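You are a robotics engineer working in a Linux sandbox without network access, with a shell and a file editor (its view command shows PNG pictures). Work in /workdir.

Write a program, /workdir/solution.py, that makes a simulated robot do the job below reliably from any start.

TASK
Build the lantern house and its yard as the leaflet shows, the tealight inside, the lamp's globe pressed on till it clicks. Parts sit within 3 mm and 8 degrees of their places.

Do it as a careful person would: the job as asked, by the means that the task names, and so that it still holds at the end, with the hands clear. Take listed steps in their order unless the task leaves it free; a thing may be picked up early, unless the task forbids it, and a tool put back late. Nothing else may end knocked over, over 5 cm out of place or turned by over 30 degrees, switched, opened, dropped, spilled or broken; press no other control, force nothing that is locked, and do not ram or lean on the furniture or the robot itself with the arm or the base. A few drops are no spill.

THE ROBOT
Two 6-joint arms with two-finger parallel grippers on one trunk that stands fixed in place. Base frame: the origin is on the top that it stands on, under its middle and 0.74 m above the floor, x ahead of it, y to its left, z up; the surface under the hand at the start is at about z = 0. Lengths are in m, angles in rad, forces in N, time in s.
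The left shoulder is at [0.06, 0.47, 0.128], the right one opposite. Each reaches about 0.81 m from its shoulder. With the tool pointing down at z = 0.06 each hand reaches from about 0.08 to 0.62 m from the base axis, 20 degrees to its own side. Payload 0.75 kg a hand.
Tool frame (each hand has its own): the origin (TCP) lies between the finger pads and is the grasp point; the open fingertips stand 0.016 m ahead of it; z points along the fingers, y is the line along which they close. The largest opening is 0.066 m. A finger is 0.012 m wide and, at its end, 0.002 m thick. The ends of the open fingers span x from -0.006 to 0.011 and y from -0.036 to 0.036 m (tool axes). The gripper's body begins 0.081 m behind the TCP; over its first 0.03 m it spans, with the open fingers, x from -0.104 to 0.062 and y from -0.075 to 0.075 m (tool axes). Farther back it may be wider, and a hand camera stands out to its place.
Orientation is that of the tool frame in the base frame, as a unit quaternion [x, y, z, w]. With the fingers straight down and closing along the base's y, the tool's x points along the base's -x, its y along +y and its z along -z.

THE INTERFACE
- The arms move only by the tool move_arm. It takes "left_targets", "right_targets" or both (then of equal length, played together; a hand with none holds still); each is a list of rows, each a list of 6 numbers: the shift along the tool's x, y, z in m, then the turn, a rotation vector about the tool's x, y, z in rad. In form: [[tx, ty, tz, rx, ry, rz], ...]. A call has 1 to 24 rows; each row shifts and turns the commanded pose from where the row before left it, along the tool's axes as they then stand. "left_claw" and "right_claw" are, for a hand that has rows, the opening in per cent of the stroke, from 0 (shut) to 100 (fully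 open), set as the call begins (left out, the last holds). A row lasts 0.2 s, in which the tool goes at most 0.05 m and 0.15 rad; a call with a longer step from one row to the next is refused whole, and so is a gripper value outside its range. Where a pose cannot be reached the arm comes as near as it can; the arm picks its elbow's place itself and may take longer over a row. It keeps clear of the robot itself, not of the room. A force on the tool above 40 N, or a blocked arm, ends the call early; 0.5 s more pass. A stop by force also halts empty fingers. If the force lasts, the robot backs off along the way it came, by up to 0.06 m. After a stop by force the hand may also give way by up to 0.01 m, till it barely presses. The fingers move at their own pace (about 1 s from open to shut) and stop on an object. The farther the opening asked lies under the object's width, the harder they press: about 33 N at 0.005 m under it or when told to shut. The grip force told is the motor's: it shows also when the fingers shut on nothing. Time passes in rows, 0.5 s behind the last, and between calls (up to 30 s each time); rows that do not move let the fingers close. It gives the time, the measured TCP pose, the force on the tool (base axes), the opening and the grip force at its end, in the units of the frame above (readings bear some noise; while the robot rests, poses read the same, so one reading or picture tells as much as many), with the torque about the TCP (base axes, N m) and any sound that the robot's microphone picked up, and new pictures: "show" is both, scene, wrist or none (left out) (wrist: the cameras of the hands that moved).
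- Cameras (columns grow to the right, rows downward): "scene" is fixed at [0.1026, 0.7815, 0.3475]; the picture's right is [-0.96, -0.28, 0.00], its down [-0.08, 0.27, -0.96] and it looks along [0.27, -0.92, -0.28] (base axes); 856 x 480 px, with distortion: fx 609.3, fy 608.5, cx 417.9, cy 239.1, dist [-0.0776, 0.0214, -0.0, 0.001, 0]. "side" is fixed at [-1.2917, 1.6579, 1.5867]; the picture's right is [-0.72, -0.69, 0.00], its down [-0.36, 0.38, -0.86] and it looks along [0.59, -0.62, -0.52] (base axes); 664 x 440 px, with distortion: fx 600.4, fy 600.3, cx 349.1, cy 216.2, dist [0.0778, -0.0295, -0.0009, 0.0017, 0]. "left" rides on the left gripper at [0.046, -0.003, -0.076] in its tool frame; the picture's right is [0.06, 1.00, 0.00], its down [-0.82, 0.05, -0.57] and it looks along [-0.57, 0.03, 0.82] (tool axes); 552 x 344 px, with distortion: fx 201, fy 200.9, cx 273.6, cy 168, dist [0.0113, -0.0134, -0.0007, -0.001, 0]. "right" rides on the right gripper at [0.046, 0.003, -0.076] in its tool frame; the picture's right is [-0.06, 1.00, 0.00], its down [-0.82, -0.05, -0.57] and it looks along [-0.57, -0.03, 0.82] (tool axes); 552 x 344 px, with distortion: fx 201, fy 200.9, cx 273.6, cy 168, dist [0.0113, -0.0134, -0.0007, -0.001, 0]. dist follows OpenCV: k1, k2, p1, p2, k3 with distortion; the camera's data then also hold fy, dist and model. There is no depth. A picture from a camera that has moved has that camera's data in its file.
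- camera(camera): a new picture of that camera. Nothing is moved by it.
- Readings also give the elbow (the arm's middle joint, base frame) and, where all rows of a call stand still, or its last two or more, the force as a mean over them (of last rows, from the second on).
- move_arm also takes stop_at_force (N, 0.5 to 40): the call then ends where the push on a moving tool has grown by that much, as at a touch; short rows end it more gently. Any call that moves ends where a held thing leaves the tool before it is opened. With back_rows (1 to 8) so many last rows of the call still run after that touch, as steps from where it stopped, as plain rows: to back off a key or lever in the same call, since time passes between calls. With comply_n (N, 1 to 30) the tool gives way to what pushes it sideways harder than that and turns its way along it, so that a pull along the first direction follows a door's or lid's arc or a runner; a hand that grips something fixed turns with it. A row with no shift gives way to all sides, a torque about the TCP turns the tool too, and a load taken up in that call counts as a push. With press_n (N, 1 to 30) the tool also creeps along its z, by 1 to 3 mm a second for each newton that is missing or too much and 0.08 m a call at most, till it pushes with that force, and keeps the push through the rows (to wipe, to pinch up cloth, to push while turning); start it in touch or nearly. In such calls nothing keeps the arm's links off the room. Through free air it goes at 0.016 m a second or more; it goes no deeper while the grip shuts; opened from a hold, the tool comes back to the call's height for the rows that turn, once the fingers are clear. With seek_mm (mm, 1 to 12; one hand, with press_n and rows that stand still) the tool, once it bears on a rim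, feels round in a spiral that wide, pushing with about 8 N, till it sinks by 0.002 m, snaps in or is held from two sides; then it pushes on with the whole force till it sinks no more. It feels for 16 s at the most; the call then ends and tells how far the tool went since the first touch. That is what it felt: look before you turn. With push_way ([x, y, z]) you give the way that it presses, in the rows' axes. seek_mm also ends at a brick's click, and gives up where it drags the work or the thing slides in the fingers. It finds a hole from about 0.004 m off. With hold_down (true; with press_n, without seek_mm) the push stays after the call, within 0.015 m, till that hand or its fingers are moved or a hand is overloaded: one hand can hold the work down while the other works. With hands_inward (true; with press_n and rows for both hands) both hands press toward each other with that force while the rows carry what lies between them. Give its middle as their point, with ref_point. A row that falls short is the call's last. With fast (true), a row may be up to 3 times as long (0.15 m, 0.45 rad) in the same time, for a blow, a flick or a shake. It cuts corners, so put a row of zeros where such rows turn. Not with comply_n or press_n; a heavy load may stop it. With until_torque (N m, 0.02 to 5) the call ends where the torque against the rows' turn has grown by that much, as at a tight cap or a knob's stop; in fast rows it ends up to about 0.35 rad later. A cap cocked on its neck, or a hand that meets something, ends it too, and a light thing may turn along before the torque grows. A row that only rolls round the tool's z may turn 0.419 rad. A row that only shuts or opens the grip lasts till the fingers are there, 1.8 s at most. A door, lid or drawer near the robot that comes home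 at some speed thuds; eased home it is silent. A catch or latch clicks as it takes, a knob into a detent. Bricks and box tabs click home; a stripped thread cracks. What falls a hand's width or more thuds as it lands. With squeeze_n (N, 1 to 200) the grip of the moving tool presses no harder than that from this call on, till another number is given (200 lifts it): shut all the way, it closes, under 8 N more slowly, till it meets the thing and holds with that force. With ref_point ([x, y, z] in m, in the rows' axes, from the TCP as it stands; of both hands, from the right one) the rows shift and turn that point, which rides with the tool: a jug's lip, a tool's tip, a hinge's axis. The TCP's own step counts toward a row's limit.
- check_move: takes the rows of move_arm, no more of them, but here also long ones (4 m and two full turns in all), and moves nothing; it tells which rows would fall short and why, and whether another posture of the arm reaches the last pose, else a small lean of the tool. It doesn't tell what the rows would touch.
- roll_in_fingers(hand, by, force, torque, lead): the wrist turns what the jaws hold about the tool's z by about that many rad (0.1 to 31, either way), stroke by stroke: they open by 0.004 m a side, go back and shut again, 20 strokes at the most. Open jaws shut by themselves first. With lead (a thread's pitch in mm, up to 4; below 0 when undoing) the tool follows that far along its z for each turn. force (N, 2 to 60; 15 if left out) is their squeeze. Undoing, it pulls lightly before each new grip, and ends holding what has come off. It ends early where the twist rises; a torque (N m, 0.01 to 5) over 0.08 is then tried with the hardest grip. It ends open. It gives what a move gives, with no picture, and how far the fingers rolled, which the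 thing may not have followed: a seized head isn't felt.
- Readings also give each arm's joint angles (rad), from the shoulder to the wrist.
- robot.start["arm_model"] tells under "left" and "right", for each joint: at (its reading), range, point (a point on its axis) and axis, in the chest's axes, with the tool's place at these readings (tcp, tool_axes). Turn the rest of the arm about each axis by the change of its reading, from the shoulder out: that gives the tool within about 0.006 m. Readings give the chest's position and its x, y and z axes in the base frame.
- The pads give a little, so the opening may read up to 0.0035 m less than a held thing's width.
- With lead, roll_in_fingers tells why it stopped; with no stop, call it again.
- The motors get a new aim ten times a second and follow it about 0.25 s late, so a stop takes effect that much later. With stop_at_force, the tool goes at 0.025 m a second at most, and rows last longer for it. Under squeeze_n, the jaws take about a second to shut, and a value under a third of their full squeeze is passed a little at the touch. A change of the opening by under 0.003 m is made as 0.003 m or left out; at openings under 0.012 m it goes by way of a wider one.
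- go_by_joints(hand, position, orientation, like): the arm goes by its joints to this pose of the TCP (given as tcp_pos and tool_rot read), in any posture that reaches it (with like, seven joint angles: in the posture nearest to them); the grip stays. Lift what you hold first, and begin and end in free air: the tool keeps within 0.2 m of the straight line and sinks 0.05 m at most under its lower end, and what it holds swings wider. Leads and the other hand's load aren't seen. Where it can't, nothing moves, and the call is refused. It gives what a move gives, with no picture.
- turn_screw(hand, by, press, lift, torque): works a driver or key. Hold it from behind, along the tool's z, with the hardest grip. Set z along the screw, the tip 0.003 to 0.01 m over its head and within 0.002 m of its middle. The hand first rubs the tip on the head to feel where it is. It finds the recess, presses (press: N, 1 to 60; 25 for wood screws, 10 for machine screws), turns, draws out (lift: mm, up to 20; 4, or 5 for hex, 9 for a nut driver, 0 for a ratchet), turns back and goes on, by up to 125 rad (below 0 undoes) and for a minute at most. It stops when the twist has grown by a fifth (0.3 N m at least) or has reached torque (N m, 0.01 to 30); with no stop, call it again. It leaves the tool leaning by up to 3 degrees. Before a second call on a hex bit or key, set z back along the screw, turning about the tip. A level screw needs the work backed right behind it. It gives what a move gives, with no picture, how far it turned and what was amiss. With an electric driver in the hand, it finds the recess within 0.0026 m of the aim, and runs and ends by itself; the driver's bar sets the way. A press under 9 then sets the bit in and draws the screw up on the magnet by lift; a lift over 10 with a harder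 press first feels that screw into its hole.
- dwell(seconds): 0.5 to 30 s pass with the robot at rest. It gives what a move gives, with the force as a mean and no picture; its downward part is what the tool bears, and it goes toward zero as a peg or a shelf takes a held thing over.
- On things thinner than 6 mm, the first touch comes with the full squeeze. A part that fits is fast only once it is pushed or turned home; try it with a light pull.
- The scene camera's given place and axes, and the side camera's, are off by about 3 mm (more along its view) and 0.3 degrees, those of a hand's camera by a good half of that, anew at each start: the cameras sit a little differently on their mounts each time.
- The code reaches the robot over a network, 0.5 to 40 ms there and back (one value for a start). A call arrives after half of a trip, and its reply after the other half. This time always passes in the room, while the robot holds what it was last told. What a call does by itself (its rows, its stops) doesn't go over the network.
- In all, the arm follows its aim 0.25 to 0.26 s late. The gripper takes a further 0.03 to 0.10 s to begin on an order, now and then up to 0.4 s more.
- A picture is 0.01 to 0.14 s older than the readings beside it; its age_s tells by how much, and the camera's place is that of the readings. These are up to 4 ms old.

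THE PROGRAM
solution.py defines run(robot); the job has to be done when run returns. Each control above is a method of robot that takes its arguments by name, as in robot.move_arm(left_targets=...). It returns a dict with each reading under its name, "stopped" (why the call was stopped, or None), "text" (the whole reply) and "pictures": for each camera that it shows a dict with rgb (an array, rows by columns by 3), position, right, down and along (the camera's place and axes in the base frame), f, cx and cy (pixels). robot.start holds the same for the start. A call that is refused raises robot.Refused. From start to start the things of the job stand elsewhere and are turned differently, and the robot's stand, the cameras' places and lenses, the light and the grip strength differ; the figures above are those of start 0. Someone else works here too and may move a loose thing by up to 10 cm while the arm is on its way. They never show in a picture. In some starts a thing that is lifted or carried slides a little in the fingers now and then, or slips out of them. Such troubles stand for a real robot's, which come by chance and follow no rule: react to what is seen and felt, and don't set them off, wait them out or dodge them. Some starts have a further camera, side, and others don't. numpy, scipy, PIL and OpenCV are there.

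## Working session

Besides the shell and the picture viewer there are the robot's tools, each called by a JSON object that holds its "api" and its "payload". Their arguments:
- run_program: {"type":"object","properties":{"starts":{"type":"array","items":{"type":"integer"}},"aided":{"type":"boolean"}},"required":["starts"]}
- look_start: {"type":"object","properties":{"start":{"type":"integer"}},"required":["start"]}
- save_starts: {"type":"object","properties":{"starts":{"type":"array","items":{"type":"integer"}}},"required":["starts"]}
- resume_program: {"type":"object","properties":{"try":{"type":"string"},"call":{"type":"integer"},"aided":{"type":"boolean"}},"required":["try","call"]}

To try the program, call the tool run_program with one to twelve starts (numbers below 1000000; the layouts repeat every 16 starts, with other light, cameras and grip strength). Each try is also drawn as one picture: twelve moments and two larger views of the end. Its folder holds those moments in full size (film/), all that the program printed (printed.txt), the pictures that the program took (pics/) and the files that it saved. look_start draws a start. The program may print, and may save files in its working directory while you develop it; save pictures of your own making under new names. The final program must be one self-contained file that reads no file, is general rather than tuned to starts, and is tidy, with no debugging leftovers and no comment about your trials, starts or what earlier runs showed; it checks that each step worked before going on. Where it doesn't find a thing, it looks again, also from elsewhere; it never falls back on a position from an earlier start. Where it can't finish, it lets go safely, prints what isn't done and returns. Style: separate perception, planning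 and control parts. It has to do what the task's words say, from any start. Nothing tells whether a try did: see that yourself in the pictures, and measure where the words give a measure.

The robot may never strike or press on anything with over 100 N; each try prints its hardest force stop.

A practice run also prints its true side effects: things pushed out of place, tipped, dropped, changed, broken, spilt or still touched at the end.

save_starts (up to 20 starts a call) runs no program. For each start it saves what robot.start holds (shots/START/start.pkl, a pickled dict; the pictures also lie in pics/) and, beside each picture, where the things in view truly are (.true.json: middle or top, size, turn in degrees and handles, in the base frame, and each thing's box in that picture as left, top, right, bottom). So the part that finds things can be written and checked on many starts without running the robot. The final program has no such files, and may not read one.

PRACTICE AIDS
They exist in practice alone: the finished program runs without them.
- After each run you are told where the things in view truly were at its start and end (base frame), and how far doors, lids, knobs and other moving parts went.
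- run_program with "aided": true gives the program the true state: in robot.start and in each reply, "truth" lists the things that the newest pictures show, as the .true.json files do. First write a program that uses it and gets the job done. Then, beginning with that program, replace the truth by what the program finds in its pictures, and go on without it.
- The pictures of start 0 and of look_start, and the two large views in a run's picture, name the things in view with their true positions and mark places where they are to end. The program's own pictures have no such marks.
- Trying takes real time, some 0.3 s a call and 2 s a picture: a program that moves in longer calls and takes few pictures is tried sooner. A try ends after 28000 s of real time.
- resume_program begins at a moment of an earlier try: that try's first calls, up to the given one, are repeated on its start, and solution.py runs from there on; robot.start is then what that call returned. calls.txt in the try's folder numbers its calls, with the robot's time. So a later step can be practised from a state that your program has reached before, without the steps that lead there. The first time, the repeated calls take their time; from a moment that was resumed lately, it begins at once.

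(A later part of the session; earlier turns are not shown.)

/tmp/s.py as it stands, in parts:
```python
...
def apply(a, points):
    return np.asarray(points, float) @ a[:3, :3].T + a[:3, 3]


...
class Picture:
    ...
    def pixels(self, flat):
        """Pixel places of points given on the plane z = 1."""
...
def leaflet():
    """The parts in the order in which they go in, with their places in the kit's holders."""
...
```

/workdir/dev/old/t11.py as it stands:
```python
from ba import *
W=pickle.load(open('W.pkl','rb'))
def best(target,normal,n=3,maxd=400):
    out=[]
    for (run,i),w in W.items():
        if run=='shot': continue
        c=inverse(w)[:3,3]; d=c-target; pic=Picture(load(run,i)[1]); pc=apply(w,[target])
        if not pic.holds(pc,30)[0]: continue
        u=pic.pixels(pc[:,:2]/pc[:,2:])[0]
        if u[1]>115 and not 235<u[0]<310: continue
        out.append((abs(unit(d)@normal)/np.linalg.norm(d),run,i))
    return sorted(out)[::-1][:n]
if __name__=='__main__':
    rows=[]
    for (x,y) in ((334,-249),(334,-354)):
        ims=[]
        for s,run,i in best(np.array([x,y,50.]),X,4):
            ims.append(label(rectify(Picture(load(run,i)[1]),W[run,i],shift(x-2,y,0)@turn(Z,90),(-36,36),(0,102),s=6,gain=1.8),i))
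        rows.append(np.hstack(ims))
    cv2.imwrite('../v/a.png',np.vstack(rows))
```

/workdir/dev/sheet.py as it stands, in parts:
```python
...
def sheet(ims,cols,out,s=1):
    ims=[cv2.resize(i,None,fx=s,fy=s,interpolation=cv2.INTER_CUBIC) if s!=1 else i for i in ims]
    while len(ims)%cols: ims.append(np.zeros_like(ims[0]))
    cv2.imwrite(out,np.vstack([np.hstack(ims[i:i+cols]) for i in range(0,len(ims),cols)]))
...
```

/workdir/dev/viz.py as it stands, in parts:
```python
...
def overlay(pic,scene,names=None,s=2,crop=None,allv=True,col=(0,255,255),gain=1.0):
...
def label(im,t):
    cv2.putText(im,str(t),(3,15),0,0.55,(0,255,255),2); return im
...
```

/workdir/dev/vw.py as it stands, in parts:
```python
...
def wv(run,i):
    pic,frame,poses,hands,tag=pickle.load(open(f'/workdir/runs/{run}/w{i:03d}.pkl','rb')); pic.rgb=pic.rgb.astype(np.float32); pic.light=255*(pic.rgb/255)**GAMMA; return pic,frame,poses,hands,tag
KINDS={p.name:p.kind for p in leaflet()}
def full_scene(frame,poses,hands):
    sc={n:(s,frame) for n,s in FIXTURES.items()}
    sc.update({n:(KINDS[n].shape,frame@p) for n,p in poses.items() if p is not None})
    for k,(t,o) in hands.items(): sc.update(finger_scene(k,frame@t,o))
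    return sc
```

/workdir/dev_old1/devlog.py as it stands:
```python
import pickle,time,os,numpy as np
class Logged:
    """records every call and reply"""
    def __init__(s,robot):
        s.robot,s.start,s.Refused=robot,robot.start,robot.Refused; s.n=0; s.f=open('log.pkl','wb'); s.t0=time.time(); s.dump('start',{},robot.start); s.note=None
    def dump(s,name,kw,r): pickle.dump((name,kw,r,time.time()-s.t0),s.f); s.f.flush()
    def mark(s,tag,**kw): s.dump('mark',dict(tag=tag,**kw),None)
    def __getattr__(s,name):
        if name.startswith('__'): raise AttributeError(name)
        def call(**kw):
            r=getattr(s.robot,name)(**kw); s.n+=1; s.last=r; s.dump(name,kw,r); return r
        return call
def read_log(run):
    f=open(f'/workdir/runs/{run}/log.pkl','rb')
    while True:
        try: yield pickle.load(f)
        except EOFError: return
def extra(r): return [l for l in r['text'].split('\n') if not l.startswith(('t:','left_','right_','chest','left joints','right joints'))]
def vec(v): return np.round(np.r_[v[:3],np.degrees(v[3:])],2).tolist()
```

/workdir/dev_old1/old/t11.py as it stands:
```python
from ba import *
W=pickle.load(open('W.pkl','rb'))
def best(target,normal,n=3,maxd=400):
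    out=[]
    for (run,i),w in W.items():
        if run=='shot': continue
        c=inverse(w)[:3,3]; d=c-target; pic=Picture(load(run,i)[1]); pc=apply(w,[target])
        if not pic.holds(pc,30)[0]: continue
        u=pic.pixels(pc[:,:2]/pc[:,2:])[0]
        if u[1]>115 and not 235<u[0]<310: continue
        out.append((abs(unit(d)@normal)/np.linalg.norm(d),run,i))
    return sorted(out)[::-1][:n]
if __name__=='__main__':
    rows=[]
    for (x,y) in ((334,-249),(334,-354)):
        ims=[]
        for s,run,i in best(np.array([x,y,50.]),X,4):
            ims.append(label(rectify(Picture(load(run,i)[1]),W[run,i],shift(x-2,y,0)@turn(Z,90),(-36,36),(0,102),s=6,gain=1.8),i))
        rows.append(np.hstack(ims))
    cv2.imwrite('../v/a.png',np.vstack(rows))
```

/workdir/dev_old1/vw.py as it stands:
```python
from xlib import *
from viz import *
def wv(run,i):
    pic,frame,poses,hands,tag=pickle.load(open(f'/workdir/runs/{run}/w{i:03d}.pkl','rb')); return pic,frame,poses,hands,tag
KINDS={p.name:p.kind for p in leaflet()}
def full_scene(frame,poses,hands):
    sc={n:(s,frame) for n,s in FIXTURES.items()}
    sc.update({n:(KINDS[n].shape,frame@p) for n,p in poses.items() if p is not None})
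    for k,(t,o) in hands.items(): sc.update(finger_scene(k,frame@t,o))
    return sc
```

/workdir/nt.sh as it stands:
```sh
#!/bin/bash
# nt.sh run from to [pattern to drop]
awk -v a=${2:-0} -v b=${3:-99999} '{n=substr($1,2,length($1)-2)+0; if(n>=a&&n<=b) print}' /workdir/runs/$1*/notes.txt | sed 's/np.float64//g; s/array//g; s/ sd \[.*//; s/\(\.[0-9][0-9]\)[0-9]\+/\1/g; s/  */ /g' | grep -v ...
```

{"api": "run_program", "payload": {"starts": [33,35,36,38,40,43,46,42]}}

```text
start 33: the program crashed; ended at 804 s after 376 calls; force stops 0; side effects: house cross0 is still touched; picture: runs/021_start33/film.png
truly, at the start (base frame, m): battery tealight middle [0.225, -0.2, 0.027], turned -103.0 degrees; door wall middle [0.264, 0.286, 0.041], turned -90.0 degrees; two window wall middle [0.332, 0.286, 0.041], turned -90.0 degrees; short wall middle [0.4, 0.286, 0.041], turned -90.0 degrees; short wall middle [0.468, 0.286, 0.041], turned -90.0 degrees; picket fence middle [0.264, 0.176, 0.031], turned -90.0 degrees; picket fence middle [0.332, 0.176, 0.031], turned -90.0 degrees; picket fence middle [0.4, 0.176, 0.031], turned -90.0 degrees; tabbed fir half middle [0.334, -0.249, 0.052], turned -90.0 degrees; pointed fir half middle [0.334, -0.354, 0.049], turned -90.0 degrees; tabbed fir half middle [0.402, -0.249, 0.052], turned -90.0 degrees; pointed fir half middle [0.402, -0.354, 0.049], turned -90.0 degrees; tabbed fir half middle [0.47, -0.249, 0.052], turned -90.0 degrees; pointed fir half middle [0.47, -0.354, 0.049], turned -90.0 degrees; lamp post middle [0.254, -0.294, 0.052], turned -90.0 degrees; snowy roof middle [0.175, 0.017, 0.039], turned 160.0 degrees
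truly, at the end (base frame, m): battery tealight middle [0.453, -0.033, 0.043], turned 53.0 degrees; door wall middle [0.422, -0.034, 0.057], turned 90.0 degrees; two window wall middle [0.486, -0.033, 0.057], turned 90.0 degrees; short wall middle [0.454, -0.073, 0.057], turned 180.0 degrees; short wall middle [0.453, 0.006, 0.057], turned 0.0 degrees; picket fence middle [0.264, 0.176, 0.031], turned -90.0 degrees; picket fence middle [0.332, 0.176, 0.031], turned -90.0 degrees; picket fence middle [0.4, 0.176, 0.031], turned -90.0 degrees; tabbed fir half middle [0.503, 0.088, 0.027], turned -50.0 degrees; pointed fir half middle [0.467, 0.064, 0.144], turned 1.0 degrees; tabbed fir half middle [0.465, -0.128, 0.056], turned 90.0 degrees; pointed fir half middle [0.402, -0.354, 0.049], turned -90.0 degrees; tabbed fir half middle [0.381, -0.128, 0.056], turned -89.0 degrees; pointed fir half middle [0.47, -0.354, 0.049], turned -90.0 degrees; lamp post middle [0.254, -0.294, 0.052], turned -90.0 degrees; snowy roof middle [0.119, -0.034, 0.033], turned 167.0 degrees
Setback: the wall 4 is not where it was.
Setback: the wall 4 was not found.
Setback: the wall 4 was not found.
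Setback: the wall 4 was not found.
Setback: the tabbed fir half 1 is not where it was.
Traceback (most recent call last):
  File "/workdir/dev/p11_job.py", line 259, in run
    builder.build(builder.world.parts)
    ~~~~~~~~~~~~~^^^^^^^^^^^^^^^^^^^^^
  File "/workdir/dev/p11_job.py", line 241, in build
    if all(other.placed for other in part.after) and not self.persist(4, self.install, part):
                                                         ~~~~~~~~~~~~^^^^^^^^^^^^^^^^^^^^^^^
  File "/workdir/dev/p11_job.py", line 231, in persist
    step(*arguments)
    ~~~~^^^^^^^^^^^^
  File "/workdir/dev/p11_job.py", line 186, in install
    self.set_in(part)
    ~~~~~~~~~~~^^^^^^
  File "/workdir/dev/p11_job.py", line 129, in set_in
    self.scout.refit(part.seat, views, (0.7, 2, 0.4, 2))
    ~~~~~~~~~~~~~~~~^^^^^^^^^^^^^^^^^^^^^^^^^^^^^^^^^^^^
  File "/workdir/dev/p10_scout.py", line 121, in refit
    fit = fit_resting(views, part, part.place, self.planner.room([part]), spread, True)
  File "/workdir/dev/p6_finding.py", line 200, in fit_resting
    fit = fit_part(views, part, place, resting_spread(place, *spread), search=search)
                                       ~~~~~~~~~~~~~~^^^^^^^^^^^^^^^^
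  File "/workdir/dev/p6_finding.py", line 180, in resting_spread
    axes = adjoint(pose(rotation=place[:3, :3].T))
                                 ~~~~~^^^^^^^^
TypeError: 'NoneType' object is not subscriptable

start 35: the program ran to its end; ended at 1830 s after 830 calls; force stops 0; side effects: none; picture: runs/021_start35/film.png
truly, at the start (base frame, m): battery tealight middle [0.031, -0.14, 0.018], turned 52.0 degrees; door wall middle [0.214, 0.336, 0.041], turned -90.0 degrees; two window wall middle [0.282, 0.336, 0.041], turned -90.0 degrees; short wall middle [0.35, 0.336, 0.041], turned -90.0 degrees; short wall middle [0.418, 0.336, 0.041], turned -90.0 degrees; picket fence middle [0.214, 0.226, 0.031], turned -90.0 degrees; picket fence middle [0.282, 0.226, 0.031], turned -90.0 degrees; picket fence middle [0.35, 0.226, 0.031], turned -90.0 degrees; tabbed fir half middle [0.285, -0.199, 0.052], turned -90.0 degrees; pointed fir half middle [0.284, -0.304, 0.049], turned -90.0 degrees; tabbed fir half middle [0.353, -0.199, 0.052], turned -90.0 degrees; pointed fir half middle [0.352, -0.304, 0.049], turned -90.0 degrees; tabbed fir half middle [0.421, -0.199, 0.052], turned -90.0 degrees; pointed fir half middle [0.42, -0.304, 0.049], turned -90.0 degrees; lamp post middle [0.204, -0.244, 0.052], turned -90.0 degrees; snowy roof middle [0.183, 0.095, 0.042], turned 16.0 degrees
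truly, at the end (base frame, m): battery tealight middle [0.404, 0.016, 0.043], turned -74.0 degrees; door wall middle [0.372, 0.016, 0.057], turned 90.0 degrees; two window wall middle [0.436, 0.016, 0.057], turned 90.0 degrees; short wall middle [0.404, -0.024, 0.057], turned -180.0 degrees; short wall middle [0.405, 0.056, 0.057], turned -180.0 degrees; picket fence middle [0.302, 0.108, 0.035], turned -90.0 degrees; picket fence middle [0.302, 0.05, 0.035], turned -90.0 degrees; picket fence middle [0.348, 0.132, 0.035], turned 180.0 degrees; tabbed fir half middle [0.417, 0.111, 0.056], turned -90.0 degrees; pointed fir half middle [0.19, -0.125, 0.027], turned -2.0 degrees; tabbed fir half middle [0.417, -0.079, 0.056], turned 90.0 degrees; pointed fir half middle [0.417, -0.079, 0.065], turned 0.0 degrees; tabbed fir half middle [0.332, -0.079, 0.056], turned -92.0 degrees; pointed fir half middle [0.332, -0.079, 0.065], turned -1.0 degrees; lamp post middle [0.336, -0.042, 0.033], turned 137.0 degrees; snowy roof middle [0.403, 0.015, 0.115], turned -90.0 degrees
Setback: out of the left arm's reach.
Setback: out of the left arm's reach.
Setback: out of the left arm's reach.
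Setback: out of the left arm's reach.
Setback: the globe did not go in.
Setback: the globe was not seen in the fingers.
Setback: the right arm was stopped: stopped in row 10 (right hand): the held thing left the tool; the commanded pose is now the measured one.
Setback: the lamp post is not where it was.
Not done: pointed fir half 1, lamp post, globe.

start 36: the program ran to its end; ended at 906 s after 390 calls; force stops 1, the hardest at 40 N; side effects: house cross0 is still touched; picture: runs/021_start36/film.png
truly, at the start (base frame, m): battery tealight middle [0.061, -0.21, 0.018], turned 71.0 degrees; door wall middle [0.214, 0.286, 0.041], turned -90.0 degrees; two window wall middle [0.282, 0.286, 0.041], turned -90.0 degrees; short wall middle [0.35, 0.286, 0.041], turned -90.0 degrees; short wall middle [0.418, 0.286, 0.041], turned -90.0 degrees; picket fence middle [0.214, 0.176, 0.031], turned -90.0 degrees; picket fence middle [0.282, 0.176, 0.031], turned -90.0 degrees; picket fence middle [0.35, 0.176, 0.031], turned -90.0 degrees; tabbed fir half middle [0.284, -0.249, 0.052], turned -90.0 degrees; pointed fir half middle [0.284, -0.354, 0.049], turned -90.0 degrees; tabbed fir half middle [0.352, -0.249, 0.052], turned -90.0 degrees; pointed fir half middle [0.352, -0.354, 0.049], turned -90.0 degrees; tabbed fir half middle [0.42, -0.249, 0.052], turned -90.0 degrees; pointed fir half middle [0.42, -0.354, 0.049], turned -90.0 degrees; lamp post middle [0.204, -0.294, 0.052], turned -90.0 degrees; snowy roof middle [0.117, 0.062, 0.038], turned -76.0 degrees
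truly, at the end (base frame, m): battery tealight middle [0.404, -0.034, 0.043], turned -147.0 degrees; door wall middle [0.372, -0.035, 0.057], turned 90.0 degrees; two window wall middle [0.436, -0.035, 0.057], turned 90.0 degrees; short wall middle [0.354, 0.286, 0.041], turned -90.0 degrees; short wall middle [0.404, 0.005, 0.057], turned 180.0 degrees; picket fence middle [0.214, 0.176, 0.031], turned -90.0 degrees; picket fence middle [0.282, 0.176, 0.031], turned -90.0 degrees; picket fence middle [0.35, 0.176, 0.031], turned -90.0 degrees; tabbed fir half middle [0.417, 0.061, 0.056], turned 90.0 degrees; pointed fir half middle [0.418, -0.247, 0.303], turned -149.0 degrees; tabbed fir half middle [0.417, -0.13, 0.056], turned 90.0 degrees; pointed fir half middle [0.352, -0.354, 0.049], turned -90.0 degrees; tabbed fir half middle [0.332, -0.129, 0.056], turned -90.0 degrees; pointed fir half middle [0.42, -0.354, 0.049], turned -90.0 degrees; lamp post middle [0.204, -0.294, 0.052], turned -90.0 degrees; snowy roof middle [0.117, 0.062, 0.038], turned -76.0 degrees
Setback: the wall 3 is not where it was.
Setback: the wall 3 was not found.
Setback: the wall 3 was not found.
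Setback: the wall 3 was not found.
Setback: out of the right arm's reach.
Setback: out of the right arm's reach.
Setback: out of the right arm's reach.
Setback: out of the right arm's reach.
Setback: out of the right arm's reach.
Setback: out of the right arm's reach.
Setback: no view of the pointed fir half 1.
Setback: no view of the pointed fir half 1.
Setback: no view of the pointed fir half 1.
Setback: no view of the pointed fir half 1.
Setback: the right arm was stopped: None.
Setback: the right arm was stopped: None.
Setback: the right arm was stopped: stopped in row 6 (right hand): the force on the tool passed its limit at 40 N (the readings are from after the stop) (hand on the other arm); the commanded pose is now the measured one.
Not done: wall 3, pointed fir half 1, pointed fir half 2, pointed fir half 3, fence 1, fence 2, fence 3, lamp post, globe, roof, chimney.

start 38: the program ran to its end; ended at 1532 s after 707 calls; force stops 0; side effects: house chimney is still touched; picture: runs/021_start38/film.png
truly, at the start (base frame, m): battery tealight middle [0.211, -0.22, 0.027], turned -66.0 degrees; door wall middle [0.264, 0.286, 0.041], turned -90.0 degrees; two window wall middle [0.332, 0.286, 0.041], turned -90.0 degrees; short wall middle [0.4, 0.286, 0.041], turned -90.0 degrees; short wall middle [0.468, 0.286, 0.041], turned -90.0 degrees; picket fence middle [0.264, 0.176, 0.031], turned -90.0 degrees; picket fence middle [0.332, 0.176, 0.031], turned -90.0 degrees; picket fence middle [0.4, 0.176, 0.031], turned -90.0 degrees; tabbed fir half middle [0.334, -0.249, 0.052], turned -90.0 degrees; pointed fir half middle [0.334, -0.354, 0.049], turned -90.0 degrees; tabbed fir half middle [0.402, -0.249, 0.052], turned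 -90.0 degrees; pointed fir half middle [0.402, -0.354, 0.049], turned -90.0 degrees; tabbed fir half middle [0.47, -0.249, 0.052], turned -90.0 degrees; pointed fir half middle [0.47, -0.354, 0.049], turned -90.0 degrees; lamp post middle [0.254, -0.294, 0.052], turned -90.0 degrees; snowy roof middle [0.185, -0.018, 0.04], turned 169.0 degrees
truly, at the end (base frame, m): battery tealight middle [0.455, -0.033, 0.043], turned 85.0 degrees; door wall middle [0.422, -0.034, 0.057], turned 90.0 degrees; two window wall middle [0.486, -0.034, 0.057], turned 90.0 degrees; short wall middle [0.455, -0.073, 0.057], turned 180.0 degrees; short wall middle [0.455, 0.006, 0.057], turned 180.0 degrees; picket fence middle [0.353, 0.059, 0.035], turned -90.0 degrees; picket fence middle [0.353, 0.0, 0.035], turned 90.0 degrees; picket fence middle [0.399, 0.083, 0.035], turned 0.0 degrees; tabbed fir half middle [0.468, 0.061, 0.056], turned 90.0 degrees; pointed fir half middle [0.468, 0.062, 0.065], turned 0.0 degrees; tabbed fir half middle [0.468, -0.129, 0.056], turned 90.0 degrees; pointed fir half middle [0.468, -0.129, 0.065], turned 0.0 degrees; tabbed fir half middle [0.383, -0.128, 0.056], turned -91.0 degrees; pointed fir half middle [0.383, -0.128, 0.065], turned -179.0 degrees; lamp post middle [0.365, -0.066, 0.056], turned 59.0 degrees; snowy roof middle [0.454, -0.034, 0.115], turned -90.0 degrees
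Setback: the globe was not found.
Setback: the globe was not found.
Setback: the globe was not found.
Setback: the globe was not found.
Setback: the fingers missed the chimney.
Setback: the chimney was not found.
Setback: the chimney was not found.
Setback: the chimney was not found.
Not done: globe, chimney.

start 40: the program crashed; ended at 732 s after 342 calls; force stops 0; side effects: house cross0 is still touched; picture: runs/021_start40/film.png
truly, at the start (base frame, m): battery tealight middle [0.225, -0.197, 0.027], turned 50.0 degrees; door wall middle [0.264, 0.286, 0.041], turned -90.0 degrees; two window wall middle [0.332, 0.286, 0.041], turned -90.0 degrees; short wall middle [0.4, 0.286, 0.041], turned -90.0 degrees; short wall middle [0.468, 0.286, 0.041], turned -90.0 degrees; picket fence middle [0.264, 0.176, 0.031], turned -90.0 degrees; picket fence middle [0.332, 0.176, 0.031], turned -90.0 degrees; picket fence middle [0.4, 0.176, 0.031], turned -90.0 degrees; tabbed fir half middle [0.335, -0.249, 0.052], turned -90.0 degrees; pointed fir half middle [0.334, -0.354, 0.049], turned -90.0 degrees; tabbed fir half middle [0.403, -0.249, 0.052], turned -90.0 degrees; pointed fir half middle [0.402, -0.354, 0.049], turned -90.0 degrees; tabbed fir half middle [0.471, -0.249, 0.052], turned -90.0 degrees; pointed fir half middle [0.47, -0.354, 0.049], turned -90.0 degrees; lamp post middle [0.254, -0.294, 0.052], turned -90.0 degrees; snowy roof middle [0.25, 0.042, 0.042], turned 47.0 degrees
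truly, at the end (base frame, m): battery tealight middle [0.454, -0.034, 0.043], turned -31.0 degrees; door wall middle [0.423, -0.034, 0.057], turned 90.0 degrees; two window wall middle [0.487, -0.035, 0.057], turned 90.0 degrees; short wall middle [0.455, -0.075, 0.057], turned 180.0 degrees; short wall middle [0.455, 0.005, 0.057], turned 180.0 degrees; picket fence middle [0.264, 0.176, 0.031], turned -90.0 degrees; picket fence middle [0.332, 0.176, 0.031], turned -90.0 degrees; picket fence middle [0.4, 0.176, 0.031], turned -90.0 degrees; tabbed fir half middle [0.508, 0.068, 0.027], turned -77.0 degrees; pointed fir half middle [0.467, 0.06, 0.145], turned 0.0 degrees; tabbed fir half middle [0.467, -0.13, 0.056], turned -90.0 degrees; pointed fir half middle [0.402, -0.354, 0.049], turned -90.0 degrees; tabbed fir half middle [0.383, -0.13, 0.056], turned -90.0 degrees; pointed fir half middle [0.47, -0.354, 0.049], turned -90.0 degrees; lamp post middle [0.254, -0.294, 0.052], turned -90.0 degrees; snowy roof middle [0.25, 0.042, 0.042], turned 47.0 degrees
Setback: the tabbed fir half 1 is not where it was.
Traceback (most recent call last):
  File "/workdir/dev/p11_job.py", line 259, in run
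    builder.build(builder.world.parts)
    ~~~~~~~~~~~~~^^^^^^^^^^^^^^^^^^^^^
  File "/workdir/dev/p11_job.py", line 241, in build
    if all(other.placed for other in part.after) and not self.persist(4, self.install, part):
                                                         ~~~~~~~~~~~~^^^^^^^^^^^^^^^^^^^^^^^
  File "/workdir/dev/p11_job.py", line 231, in persist
    step(*arguments)
    ~~~~^^^^^^^^^^^^
  File "/workdir/dev/p11_job.py", line 186, in install
    self.set_in(part)
    ~~~~~~~~~~~^^^^^^
  File "/workdir/dev/p11_job.py", line 129, in set_in
    self.scout.refit(part.seat, views, (0.7, 2, 0.4, 2))
    ~~~~~~~~~~~~~~~~^^^^^^^^^^^^^^^^^^^^^^^^^^^^^^^^^^^^
  File "/workdir/dev/p10_scout.py", line 121, in refit
    fit = fit_resting(views, part, part.place, self.planner.room([part]), spread, True)
  File "/workdir/dev/p6_finding.py", line 200, in fit_resting
    fit = fit_part(views, part, place, resting_spread(place, *spread), search=search)
                                       ~~~~~~~~~~~~~~^^^^^^^^^^^^^^^^
  File "/workdir/dev/p6_finding.py", line 180, in resting_spread
    axes = adjoint(pose(rotation=place[:3, :3].T))
                                 ~~~~~^^^^^^^^
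TypeError: 'NoneType' object is not subscriptable

start 43: the program ran to its end; ended at 1302 s after 589 calls; force stops 0; side effects: none; picture: runs/021_start43/film.png
truly, at the start (base frame, m): battery tealight middle [0.139, -0.189, 0.024], turned -63.0 degrees; door wall middle [0.214, 0.336, 0.041], turned -90.0 degrees; two window wall middle [0.282, 0.336, 0.041], turned -90.0 degrees; short wall middle [0.35, 0.336, 0.041], turned -90.0 degrees; short wall middle [0.418, 0.336, 0.041], turned -90.0 degrees; picket fence middle [0.214, 0.226, 0.031], turned -90.0 degrees; picket fence middle [0.282, 0.226, 0.031], turned -90.0 degrees; picket fence middle [0.35, 0.226, 0.031], turned -90.0 degrees; tabbed fir half middle [0.284, -0.199, 0.052], turned -90.0 degrees; pointed fir half middle [0.284, -0.304, 0.049], turned -90.0 degrees; tabbed fir half middle [0.352, -0.199, 0.052], turned -90.0 degrees; pointed fir half middle [0.352, -0.304, 0.049], turned -90.0 degrees; tabbed fir half middle [0.42, -0.199, 0.052], turned -90.0 degrees; pointed fir half middle [0.42, -0.304, 0.049], turned -90.0 degrees; lamp post middle [0.204, -0.244, 0.052], turned -90.0 degrees; snowy roof middle [0.197, 0.022, 0.042], turned 93.0 degrees
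truly, at the end (base frame, m): battery tealight middle [0.404, 0.016, 0.043], turned -121.0 degrees; door wall middle [0.373, 0.016, 0.057], turned 90.0 degrees; two window wall middle [0.282, 0.336, 0.041], turned -90.0 degrees; short wall middle [0.404, -0.024, 0.057], turned 180.0 degrees; short wall middle [0.405, 0.056, 0.057], turned -179.0 degrees; picket fence middle [0.302, 0.108, 0.035], turned -90.0 degrees; picket fence middle [0.303, 0.049, 0.035], turned -90.0 degrees; picket fence middle [0.348, 0.132, 0.035], turned 180.0 degrees; tabbed fir half middle [0.417, 0.11, 0.056], turned -90.0 degrees; pointed fir half middle [0.202, -0.079, 0.027], turned 23.0 degrees; tabbed fir half middle [0.417, -0.079, 0.056], turned 91.0 degrees; pointed fir half middle [0.417, -0.079, 0.065], turned 1.0 degrees; tabbed fir half middle [0.332, -0.079, 0.056], turned -90.0 degrees; pointed fir half middle [0.332, -0.079, 0.065], turned 0.0 degrees; lamp post middle [0.315, -0.016, 0.056], turned 45.0 degrees; snowy roof middle [0.197, 0.022, 0.042], turned 93.0 degrees
Setback: the wall 2 is not where it was.
Setback: the wall 2 was not found.
Setback: the wall 2 was not found.
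Setback: the wall 2 was not found.
Setback: out of the left arm's reach.
Setback: out of the left arm's reach.
Setback: out of the left arm's reach.
Setback: out of the left arm's reach.
Setback: the globe was not found.
Setback: no grip on the globe is in reach.
Setback: no grip on the globe is in reach.
Setback: no grip on the globe is in reach.
Not done: wall 2, pointed fir half 1, globe, roof, chimney.

start 46: the program ran to its end; ended at 1882 s after 845 calls; force stops 0; side effects: none; picture: runs/021_start46/film.png
truly, at the start (base frame, m): battery tealight middle [0.189, -0.287, 0.023], turned 85.0 degrees; door wall middle [0.264, 0.236, 0.041], turned -90.0 degrees; two window wall middle [0.332, 0.236, 0.041], turned -90.0 degrees; short wall middle [0.4, 0.236, 0.041], turned -90.0 degrees; short wall middle [0.468, 0.236, 0.041], turned -90.0 degrees; picket fence middle [0.264, 0.126, 0.031], turned -90.0 degrees; picket fence middle [0.332, 0.126, 0.031], turned -90.0 degrees; picket fence middle [0.4, 0.126, 0.031], turned -90.0 degrees; tabbed fir half middle [0.334, -0.299, 0.052], turned -90.0 degrees; pointed fir half middle [0.334, -0.404, 0.049], turned -90.0 degrees; tabbed fir half middle [0.402, -0.299, 0.052], turned -90.0 degrees; pointed fir half middle [0.402, -0.404, 0.049], turned -90.0 degrees; tabbed fir half middle [0.47, -0.299, 0.052], turned -90.0 degrees; pointed fir half middle [0.47, -0.404, 0.049], turned -90.0 degrees; lamp post middle [0.254, -0.344, 0.052], turned -90.0 degrees; snowy roof middle [0.167, 0.002, 0.038], turned 58.0 degrees
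truly, at the end (base frame, m): battery tealight middle [0.454, -0.084, 0.043], turned 170.0 degrees; door wall middle [0.423, -0.084, 0.057], turned 90.0 degrees; two window wall middle [0.487, -0.084, 0.057], turned 90.0 degrees; short wall middle [0.455, -0.124, 0.057], turned 0.0 degrees; short wall middle [0.455, -0.044, 0.057], turned 180.0 degrees; picket fence middle [0.353, 0.008, 0.035], turned -90.0 degrees; picket fence middle [0.353, -0.05, 0.035], turned -90.0 degrees; picket fence middle [0.399, 0.032, 0.035], turned -1.0 degrees; tabbed fir half middle [0.468, 0.011, 0.056], turned 90.0 degrees; pointed fir half middle [0.468, 0.011, 0.065], turned 0.0 degrees; tabbed fir half middle [0.468, -0.179, 0.056], turned 90.0 degrees; pointed fir half middle [0.468, -0.179, 0.065], turned -180.0 degrees; tabbed fir half middle [0.383, -0.179, 0.056], turned -90.0 degrees; pointed fir half middle [0.383, -0.178, 0.065], turned 0.0 degrees; lamp post middle [0.365, -0.116, 0.056], turned 13.0 degrees; snowy roof middle [0.138, 0.088, 0.034], turned 12.0 degrees
Setback: the tealight was not found.
Setback: the globe was not seen in the fingers.
Setback: the globe was not seen in the fingers.
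Setback: the globe is not where it was.
Setback: no grip on the globe is in reach.
Setback: the right arm was stopped: stopped in row 4 (right hand): the held thing left the tool; the commanded pose is now the measured one.
Setback: out of the right arm's reach.
Setback: out of the right arm's reach.
Setback: out of the right arm's reach.
Setback: out of the right arm's reach.
Setback: out of the right arm's reach.
Not done: globe, roof, chimney.

start 42: the program ran to its end; ended at 1354 s after 630 calls; force stops 0; side effects: none; picture: runs/021_start42/film.png
truly, at the start (base frame, m): battery tealight middle [0.217, -0.206, 0.027], turned -117.0 degrees; door wall middle [0.264, 0.286, 0.041], turned -90.0 degrees; two window wall middle [0.332, 0.286, 0.041], turned -90.0 degrees; short wall middle [0.4, 0.286, 0.041], turned -90.0 degrees; short wall middle [0.468, 0.286, 0.041], turned -90.0 degrees; picket fence middle [0.264, 0.176, 0.031], turned -90.0 degrees; picket fence middle [0.332, 0.176, 0.031], turned -90.0 degrees; picket fence middle [0.4, 0.176, 0.031], turned -90.0 degrees; tabbed fir half middle [0.334, -0.249, 0.052], turned -90.0 degrees; pointed fir half middle [0.334, -0.354, 0.049], turned -90.0 degrees; tabbed fir half middle [0.402, -0.249, 0.052], turned -90.0 degrees; pointed fir half middle [0.402, -0.354, 0.049], turned -90.0 degrees; tabbed fir half middle [0.47, -0.249, 0.052], turned -90.0 degrees; pointed fir half middle [0.47, -0.354, 0.049], turned -90.0 degrees; lamp post middle [0.254, -0.294, 0.052], turned -90.0 degrees; snowy roof middle [0.192, 0.07, 0.041], turned -29.0 degrees
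truly, at the end (base frame, m): battery tealight middle [0.454, -0.034, 0.043], turned 144.0 degrees; door wall middle [0.422, -0.035, 0.057], turned 90.0 degrees; two window wall middle [0.345, 0.286, 0.042], turned -90.0 degrees; short wall middle [0.454, -0.074, 0.057], turned 180.0 degrees; short wall middle [0.454, 0.006, 0.057], turned 0.0 degrees; picket fence middle [0.352, 0.058, 0.035], turned -90.0 degrees; picket fence middle [0.352, 0.0, 0.035], turned 90.0 degrees; picket fence middle [0.398, 0.082, 0.035], turned 0.0 degrees; tabbed fir half middle [0.467, 0.061, 0.056], turned -90.0 degrees; pointed fir half middle [0.467, 0.061, 0.065], turned 0.0 degrees; tabbed fir half middle [0.467, -0.129, 0.056], turned 90.0 degrees; pointed fir half middle [0.467, -0.129, 0.065], turned 0.0 degrees; tabbed fir half middle [0.382, -0.129, 0.056], turned -90.0 degrees; pointed fir half middle [0.381, -0.13, 0.065], turned -180.0 degrees; lamp post middle [0.364, -0.066, 0.056], turned 61.0 degrees; snowy roof middle [0.192, 0.07, 0.041], turned -29.0 degrees
Setback: the tealight is not where it was.
Setback: the wall 2 is not where it was.
Setback: the wall 2 was not found.
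Setback: the wall 2 was not found.
Setback: the wall 2 was not found.
Not done: wall 2, roof, chimney.
```

```bash
cd /workdir; for s in 33 35 36 38 40 42 43 46; do echo "--- $s"; grep -E "=====|TROUBLE" runs/021_start$s/notes.txt | grep -v trouble | sed 's/===== //; s/TROUBLE/!!/' | cut -c1-50 | tr '\n' ';' | sed 's/ half//g; s/\] /]/g' | cut -c1-900; echo; done
```

```text
--- 33
[18]tealight 154s;[50]wall 1 264s;[90]wall 2 358s;[124]wall 3 426s;[161]wall 4 516s;[200]!! the wall 4 is not where it was;[218]!! the wall 4 was not found;[236]!! the wall 4 was not found;[254]!! the wall 4 was not found;[254]tabbed fir 1 748s;[282]tabbed fir 2 815s;[308]tabbed fir 3 876s;[335]pointed fir 1 942s;[371]!! the tabbed fir 1 is not where it was;

--- 35
[18]tealight 172s;[51]wall 1 294s;[89]wall 2 384s;[124]wall 3 456s;[159]wall 4 531s;[199]tabbed fir 1 626s;[225]tabbed fir 2 691s;[251]tabbed fir 3 769s;[281]pointed fir 1 850s;[295]!! out of the left arm's reach;[301]!! out of the left arm's reach;[306]!! out of the left arm's reach;[312]!! out of the left arm's reach;[316]pointed fir 2 976s;[387]pointed fir 3 1154s;[418]fence 1 1213s;[445]fence 2 1269s;[474]fence 3 1334s;[501]lamp post 1385s;[527]globe 1441s;[636]!! the globe did not go in;[687]!! the globe was not seen in the fingers;[717]!! the right arm was stopped: stopped in row;[756]!! the lamp post is not where it was;[760]roof 2266s;[792]chimney 2362s;

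--- 36
[18]tealight 181s;[51]wall 1 300s;[89]wall 2 386s;[122]wall 3 453s;[125]!! the wall 3 is not where it was;[143]!! the wall 3 was not found;[169]!! the wall 3 was not found;[203]!! the wall 3 was not found;[203]wall 4 669s;[262]tabbed fir 1 811s;[299]!! out of the right arm's reach;[299]!! out of the right arm's reach;[299]!! out of the right arm's reach;[299]!! out of the right arm's reach;[299]!! out of the right arm's reach;[299]!! out of the right arm's reach;[299]tabbed fir 2 941s;[329]tabbed fir 3 1016s;[357]pointed fir 1 1079s;[368]!! no view of the pointed fir 1;[372]!! no view of the pointed fir 1;[376]!! no view of the pointed fir 1;[380]!! no view of the pointed fir 1;[383]!! the right arm was stopped: None;[386]!! the right arm was stopped: None;[387]!! the right arm was stopped: stopped in row;

--- 38
[18]tealight 166s;[48]wall 1 264s;[87]wall 2 355s;[122]wall 3 428s;[156]wall 4 500s;[192]tabbed fir 1 579s;[226]tabbed fir 2 666s;[257]tabbed fir 3 740s;[290]pointed fir 1 839s;[321]pointed fir 2 906s;[351]pointed fir 3 972s;[383]fence 1 1042s;[411]fence 2 1102s;[441]fence 3 1175s;[468]lamp post 1228s;[498]globe 1291s;[517]!! the globe was not found;[535]!! the globe was not found;[553]!! the globe was not found;[571]!! the globe was not found;[571]roof 1446s;[623]chimney 1589s;[641]!! the fingers missed the chimney;[666]!! the chimney was not found;[686]!! the chimney was not found;[706]!! the chimney was not found;

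--- 40
[18]tealight 188s;[46]wall 1 279s;[86]wall 2 372s;[123]wall 3 448s;[162]wall 4 555s;[213]tabbed fir 1 666s;[242]tabbed fir 2 737s;[268]tabbed fir 3 802s;[300]pointed fir 1 876s;[337]!! the tabbed fir 1 is not where it was;

--- 42
[18]tealight 182s;[24]!! the tealight is not where it was;[72]wall 1 362s;[110]wall 2 447s;[112]!! the wall 2 is not where it was;[133]!! the wall 2 was not found;[152]!! the wall 2 was not found;[173]!! the wall 2 was not found;[173]wall 3 617s;[205]wall 4 686s;[237]tabbed fir 1 755s;[268]tabbed fir 2 832s;[298]tabbed fir 3 907s;[329]pointed fir 1 993s;[401]pointed fir 2 1183s;[436]pointed fir 3 1259s;[471]fence 1 1330s;[497]fence 2 1385s;[528]fence 3 1455s;[556]lamp post 1514s;[585]globe 1573s;[629]roof 1646s;[629]chimney 1646s;

--- 43
[18]tealight 197s;[66]wall 1 345s;[108]wall 2 443s;[111]!! the wall 2 is not where it was;[132]!! the wall 2 was not found;[152]!! the wall 2 was not found;[172]!! the wall 2 was not found;[172]wall 3 602s;[207]wall 4 675s;[242]tabbed fir 1 746s;[273]tabbed fir 2 830s;[302]tabbed fir 3 901s;[331]pointed fir 1 975s;[345]!! out of the left arm's reach;[353]!! out of the left arm's reach;[361]!! out of the left arm's reach;[369]!! out of the left arm's reach;[374]pointed fir 2 1109s;[408]pointed fir 3 1192s;[437]fence 1 1252s;[465]fence 2 1309s;[493]fence 3 1369s;[518]lamp post 1416s;[545]globe 1468s;[562]!! the globe was not found;[568]!! no grip on the globe is in reach;[578]!! no grip on the globe is in reach;[588]!! no grip on the globe is in reach;[588]roof 1574s;[588]chimney 1574s;

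--- 46
[18]tealight 186s;[41]!! the tealight was not found;[95]wall 1 427s;[133]wall 2 511s;[171]wall 3 604s;[221]wall 4 726s;[258]tabbed fir 1 816s;[314]tabbed fir 2 1010s;[347]tabbed fir 3 1080s;[374]pointed fir 1 1138s;[429]pointed fir 2 1247s;[464]pointed fir 3 1321s;[501]fence 1 1402s;[533]fence 2 1474s;[566]fence 3 1545s;[614]lamp post 1650s;[643]globe 1720s;[748]!! the globe was not seen in the fingers;[798]!! the globe was not seen in the fingers;[820]!! the globe is not where it was;[827]!! no grip on the globe is in reach;[827]roof 2421s;[844]!! the right arm was stopped: stopped in row;[844]!! out of the right arm's reach;[844]!! out of the right arm's reach;[844]!! out of the right arm's reach;[844]!! out of the right arm's reach;[844]!! out of the right arm's reach;[844]chimney 2479s;
```

```bash
cd /workdir; cat dev/ov.py dev/t11.py; for s in 36 42 43 33; do echo "--- $s"; grep -B8 -m1 "wall . is not where" runs/021_start$s/notes.txt | sed 's/np.float64//g; s/array//g; s/ sd \[.*//; s/\(\.[0-9][0-9]\)[0-9]\+/\1/g; s/  */ /g' | cut -c1-170; done
```

```text
"""ov.py run 'ids' part [half-size px] [cols]: crops round a part with its believed pose drawn, and plain"""
from vw import *
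import sys,glob
run=glob.glob('../runs/%s*'%sys.argv[1]); run=[r for r in run if r.endswith(sys.argv[1]) or len(run)==1][0].split('/')[-1]
name=sys.argv[3]; H=float(sys.argv[4]) if len(sys.argv)>4 else 70; ims=[]
for i in eval(sys.argv[2]):
    pic,fr,poses,hands,tag=wv(run,i); sc=full_scene(fr,poses,hands)
    P=poses[name] if poses[name] is not None else next(p for p in leaflet() if p.name==name).wanted
    c=apply(fr@P,KINDS[name].middle); u=pic.pixels(c[:2]/c[2]); crop=(u[0]-H,u[1]-H,u[0]+H,u[1]+H)
    for names in ([],[n for n in (name,'plate') if n in sc]):
        ims.append(label(cv2.resize(overlay(pic,sc,names,160/H,crop),(320,320)),'%d %s'%(i,tag)))
sheet(ims,int(sys.argv[5]) if len(sys.argv)>5 else 4,'../v/a.png')
from p11_job import *
from devlog import *
from vw import wv, full_scene
import p5_world; p5_world.note=print
def mk(run,i):
    pic,fr,poses,hands,tag=wv(run,i)
    return View(pic,fr,{k:(s,inverse(fr)@p) for k,(s,p) in full_scene(fr,poses,hands).items()})
if __name__=='__main__':
  b=restore('016_start0',36); part=b.world.parts[0]
  for ids in ((0,),(0,1)):
    h=part.in_hand; b.scout.refit_held(part,[mk('016_start0',i) for i in ids]); part.in_hand=h
--- 36
[121] view 29 left m 0.83 n 352 [-0.01, -0.1, 233.0, 0.0, 0.0, -0.08]
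[122] view 30 right m 0.79 n 231 [-0.0, -0.01, 203.0, 0.0, 0.0, -0.01]
[122] fit wall 2 m 0.64 n 168 [0.21, 0.38, 0.2, 0.5, -0.03, -0.06]
[122] RESULT wall 2 [0.7 0.2 0.5]
[122] ===== wall 3 453s
[122] plan wall 3 left 5.27 direct 5.27 [ 0. 0. 56.] [ 0.87 0. -0.5 ]
[125] view 31 left m 0.59 n 107 [0.0, 0.0, 0.0, 0.0, 0.0, 0.0]
[125] fit wall 3 m 0.34 n 26 [-0.35, 0.25, 0.01, 0.05, -0.21, -0.17]
[125] TROUBLE the wall 3 is not where it was
--- 42
[109] view 33 left m 0.83 n 411 [0.0, 0.0, 288.0, 0.0, 0.0, 0.0]
[110] view 34 right m 0.82 n 410 [0.06, 0.02, 288.0, 0.0, 0.0, 0.03]
[110] fit wall 1 m 0.82 n 214 [0.1, 0.43, -0.17, 0.43, 0.04, 0.0]
[110] RESULT wall 1 [0.68 0.17 0.43]
[110] ===== wall 2 447s
[110] plan wall 2 left 2.84 direct 2.84 [ 0. 0. 56.] [ 0.71 0. -0.71]
[112] view 35 left m 0.58 n 129 [0.0, 0.0, 0.0, 0.0, 0.0, 0.0]
[112] fit wall 2 m 0.34 n 59 [0.15, -0.38, 0.04, -0.66, 0.32, -0.36]
[112] TROUBLE the wall 2 is not where it was
--- 43
[107] view 29 left m 0.80 n 465 [0.02, -0.02, 344.0, 0.0, 0.0, 0.02]
[108] view 30 right m 0.84 n 466 [0.04, -0.0, 344.0, 0.0, 0.0, 0.01]
[108] fit wall 1 m 0.82 n 248 [-0.21, 0.36, -0.0, 0.07, -0.08, 0.22]
[108] RESULT wall 1 [0.43 0. 0.24]
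[108] ===== wall 2 443s
[108] plan wall 2 left 1.59 direct 1.59 [ 0. 0. 52.] [ 0.38 0. -0.92]
[111] view 31 left m 0.79 n 230 [0.0, 0.0, 0.0, 0.0, 0.0, 0.0]
[111] fit wall 2 m 0.35 n 67 [-0.28, 0.29, 0.03, 0.14, -0.38, -0.53]
[111] TROUBLE the wall 2 is not where it was
--- 33
[194] lower 24.00 [-0.35 0.47 2.26]
[195] view 41 left m 0.78 n 256 [-0.04, 0.01, 152.0, 0.0, 0.0, 0.05]
[196] view 42 right m 0.72 n 305 [-0.21, 0.02, 186.0, 0.0, 0.0, 0.18]
[196] fit wall 4 m 0.81 n 89 [-0.02, -0.81, -0.06, 0.12, 0.29, 0.78]
[196] set wall 4 0 [-0.08, 0.2, 1.42, 0.71, 0.42, 0.16]
[199] view 43 left m 0.72 n 275 [-0.01, -0.09, 167.0, 0.0, 0.0, 0.11]
[200] view 44 right m 0.75 n 348 [-0.21, -0.01, 200.0, 0.0, 0.0, 0.18]
[200] fit wall 4 m 0.41 n 70 [0.13, -0.12, -0.09, -0.34, -0.48, 0.38]
[200] TROUBLE the wall 4 is not where it was
```

```bash
cd /workdir/dev; cat vw.py; cat > ov2.py <<'EOF'
"""ov2.py half cols 'run:id:part' ... : plain and overlaid crops"""
from vw import *
import sys,glob
H=float(sys.argv[1]); ims=[]
for a in sys.argv[3:]:
    run,i,name=a.split(':'); i=int(i); run=glob.glob('../runs/%s'%run.replace('_','*_start'))[0].split('/')[-1]
    name=next(p.name for p in leaflet() if p.name.replace(' half','').replace(' fir','').replace(' ','').startswith(name))
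    pic,fr,poses,hands,tag=wv(run,i); sc=full_scene(fr,poses,hands)
    P=poses[name] if poses[name] is not None else next(p for p in leaflet() if p.name==name).wanted
    c=apply(fr@P,KINDS[name].middle); u=pic.pixels(c[:2]/c[2]); crop=(u[0]-H,u[1]-H,u[0]+H,u[1]+H)
    for names in ([],[n for n in (name,'plate') if n in sc]):
        ims.append(label(cv2.resize(overlay(pic,sc,names,150/H,crop),(300,300)),'%s %s'%(a,tag)))
sheet(ims,int(sys.argv[2]),'../v/a.png')
EOF
python ov2.py 90 4 021_36:31:wall3 021_42:35:wall2 021_43:31:wall2 021_33:44:wall4
```

```text
from p9_control import *
from devlog import *
from viz import *
def wv(run,i):
    pic,frame,poses,hands,tag=pickle.load(open(f'/workdir/runs/{run}/w{i:03d}.pkl','rb')); pic.rgb=pic.rgb.astype(np.float32); pic.light=255*(pic.rgb/255)**GAMMA; return pic,frame,poses,hands,tag
KINDS={p.name:p.kind for p in leaflet()}
def full_scene(frame,poses,hands):
    sc={n:(s,frame) for n,s in FIXTURES.items()}
    sc.update({n:(KINDS[n].shape,frame@p) for n,p in poses.items() if p is not None})
    for k,(t,o) in hands.items(): sc.update(finger_scene(k,frame@t,o))
    return sc
```

View /workdir/v/a.png

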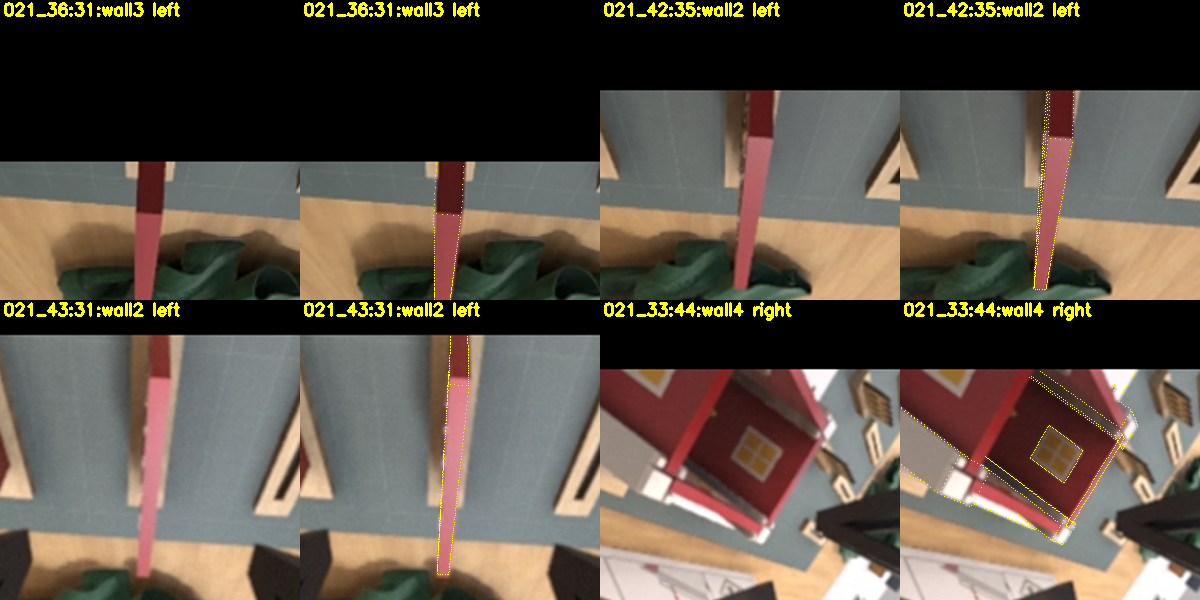

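```bash
cd /workdir; ./nt.sh 021_start33 345 372 'view'; echo; ./nt.sh 021_start40 310 338 'view'
```

```text
[350] fit tabbed fir half 1 m 0.45 n 30 [0.11, -0.4, -0.04, 1.56, 0.42, 0.03]
[350] fit pointed fir half 1 m 0.89 n 372 [-0.78, -0.26, 0.48, 0.0, -0.36, -0.46]
[351] miss [ 1.43 3.25 -5.76]
[352] miss [ 0.51 -0.36 0.36]
[353] miss [ 0.34 0.73 -0.52]
[354] miss [ 0.11 -0.77 -0.37]
[355] miss [ 1.17 -0.36 -0.32]
[356] miss [-0.55 -0.05 0.47]
[357] lower 95.03 [-0.85 0.24 0.25]
[358] lower 87.19 [-0.6 -1.03 0.89]
[359] lower 79.36 [-0.39 -0.13 0.3 ]
[360] lower 71.53 [-0.44 -0.51 0.38]
[361] lower 63.70 [-0.13 -0.49 1.18]
[362] lower 55.86 [ 0.64 -0.35 4.26]
[364] lower 55.86 [-1.57 -0.29 4.39]
[366] lower 55.86 [-2.62 -0.55 7.62]
[368] fit pointed fir half 1 m 0.83 n 298 [-0.02, 0.16, 0.15, -0.65, -0.14, -0.29]
[368] set pointed fir half 1 23 [2.59, -0.16, 39.11, -0.75, 0.09, -0.23]
[371] fit tabbed fir half 1 m 0.26 n 19 [-0.04, 0.35, -0.01, 0.85, 0.2, 1.83]
[371] TROUBLE the tabbed fir half 1 is not where it was
[371] ===== trouble 1040s

[316] fit tabbed fir half 1 m 0.60 n 67 [0.1, -1.84, -0.03, -2.93, 0.19, 2.21]
[316] fit pointed fir half 1 m 0.89 n 407 [0.97, 0.48, 0.2, -0.19, -0.15, -0.27]
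[317] miss [ 0.19 2.96 -3.84]
[318] miss [-0.63 -1.11 -1.86]
[319] miss [-0.79 -0.45 -0.91]
[320] miss [ 1.49 -0.58 -0.15]
[321] miss [-0.9 -0.24 -0.79]
[322] miss [-0.18 0.1 -1.09]
[323] lower 95.11 [ 0.67 -0.22 -1.71]
[324] lower 87.29 [0.61 0.3 0.93]
[325] lower 79.46 [0.32 0.23 0.8 ]
[326] lower 71.64 [ 0.54 -0.27 0.27]
[327] lower 63.81 [ 0.38 -0.94 1.46]
[328] lower 55.99 [ 1.74 -0.05 3.85]
[330] lower 55.99 [-0.01 -1.24 4.17]
[332] lower 55.99 [-1.21 -1.37 3.95]
[334] fit pointed fir half 1 m 0.84 n 270 [-0.67, -0.16, 0.07, -0.13, -0.01, 0.01]
[334] set pointed fir half 1 23 [0.77, 1.17, 35.87, 0.42, -0.22, -0.14]
[337] fit tabbed fir half 1 m 0.11 n 7 [0.03, -0.44, -0.01, 2.24, 0.12, -0.47]
[337] TROUBLE the tabbed fir half 1 is not where it was
[337] ===== trouble 978s
```

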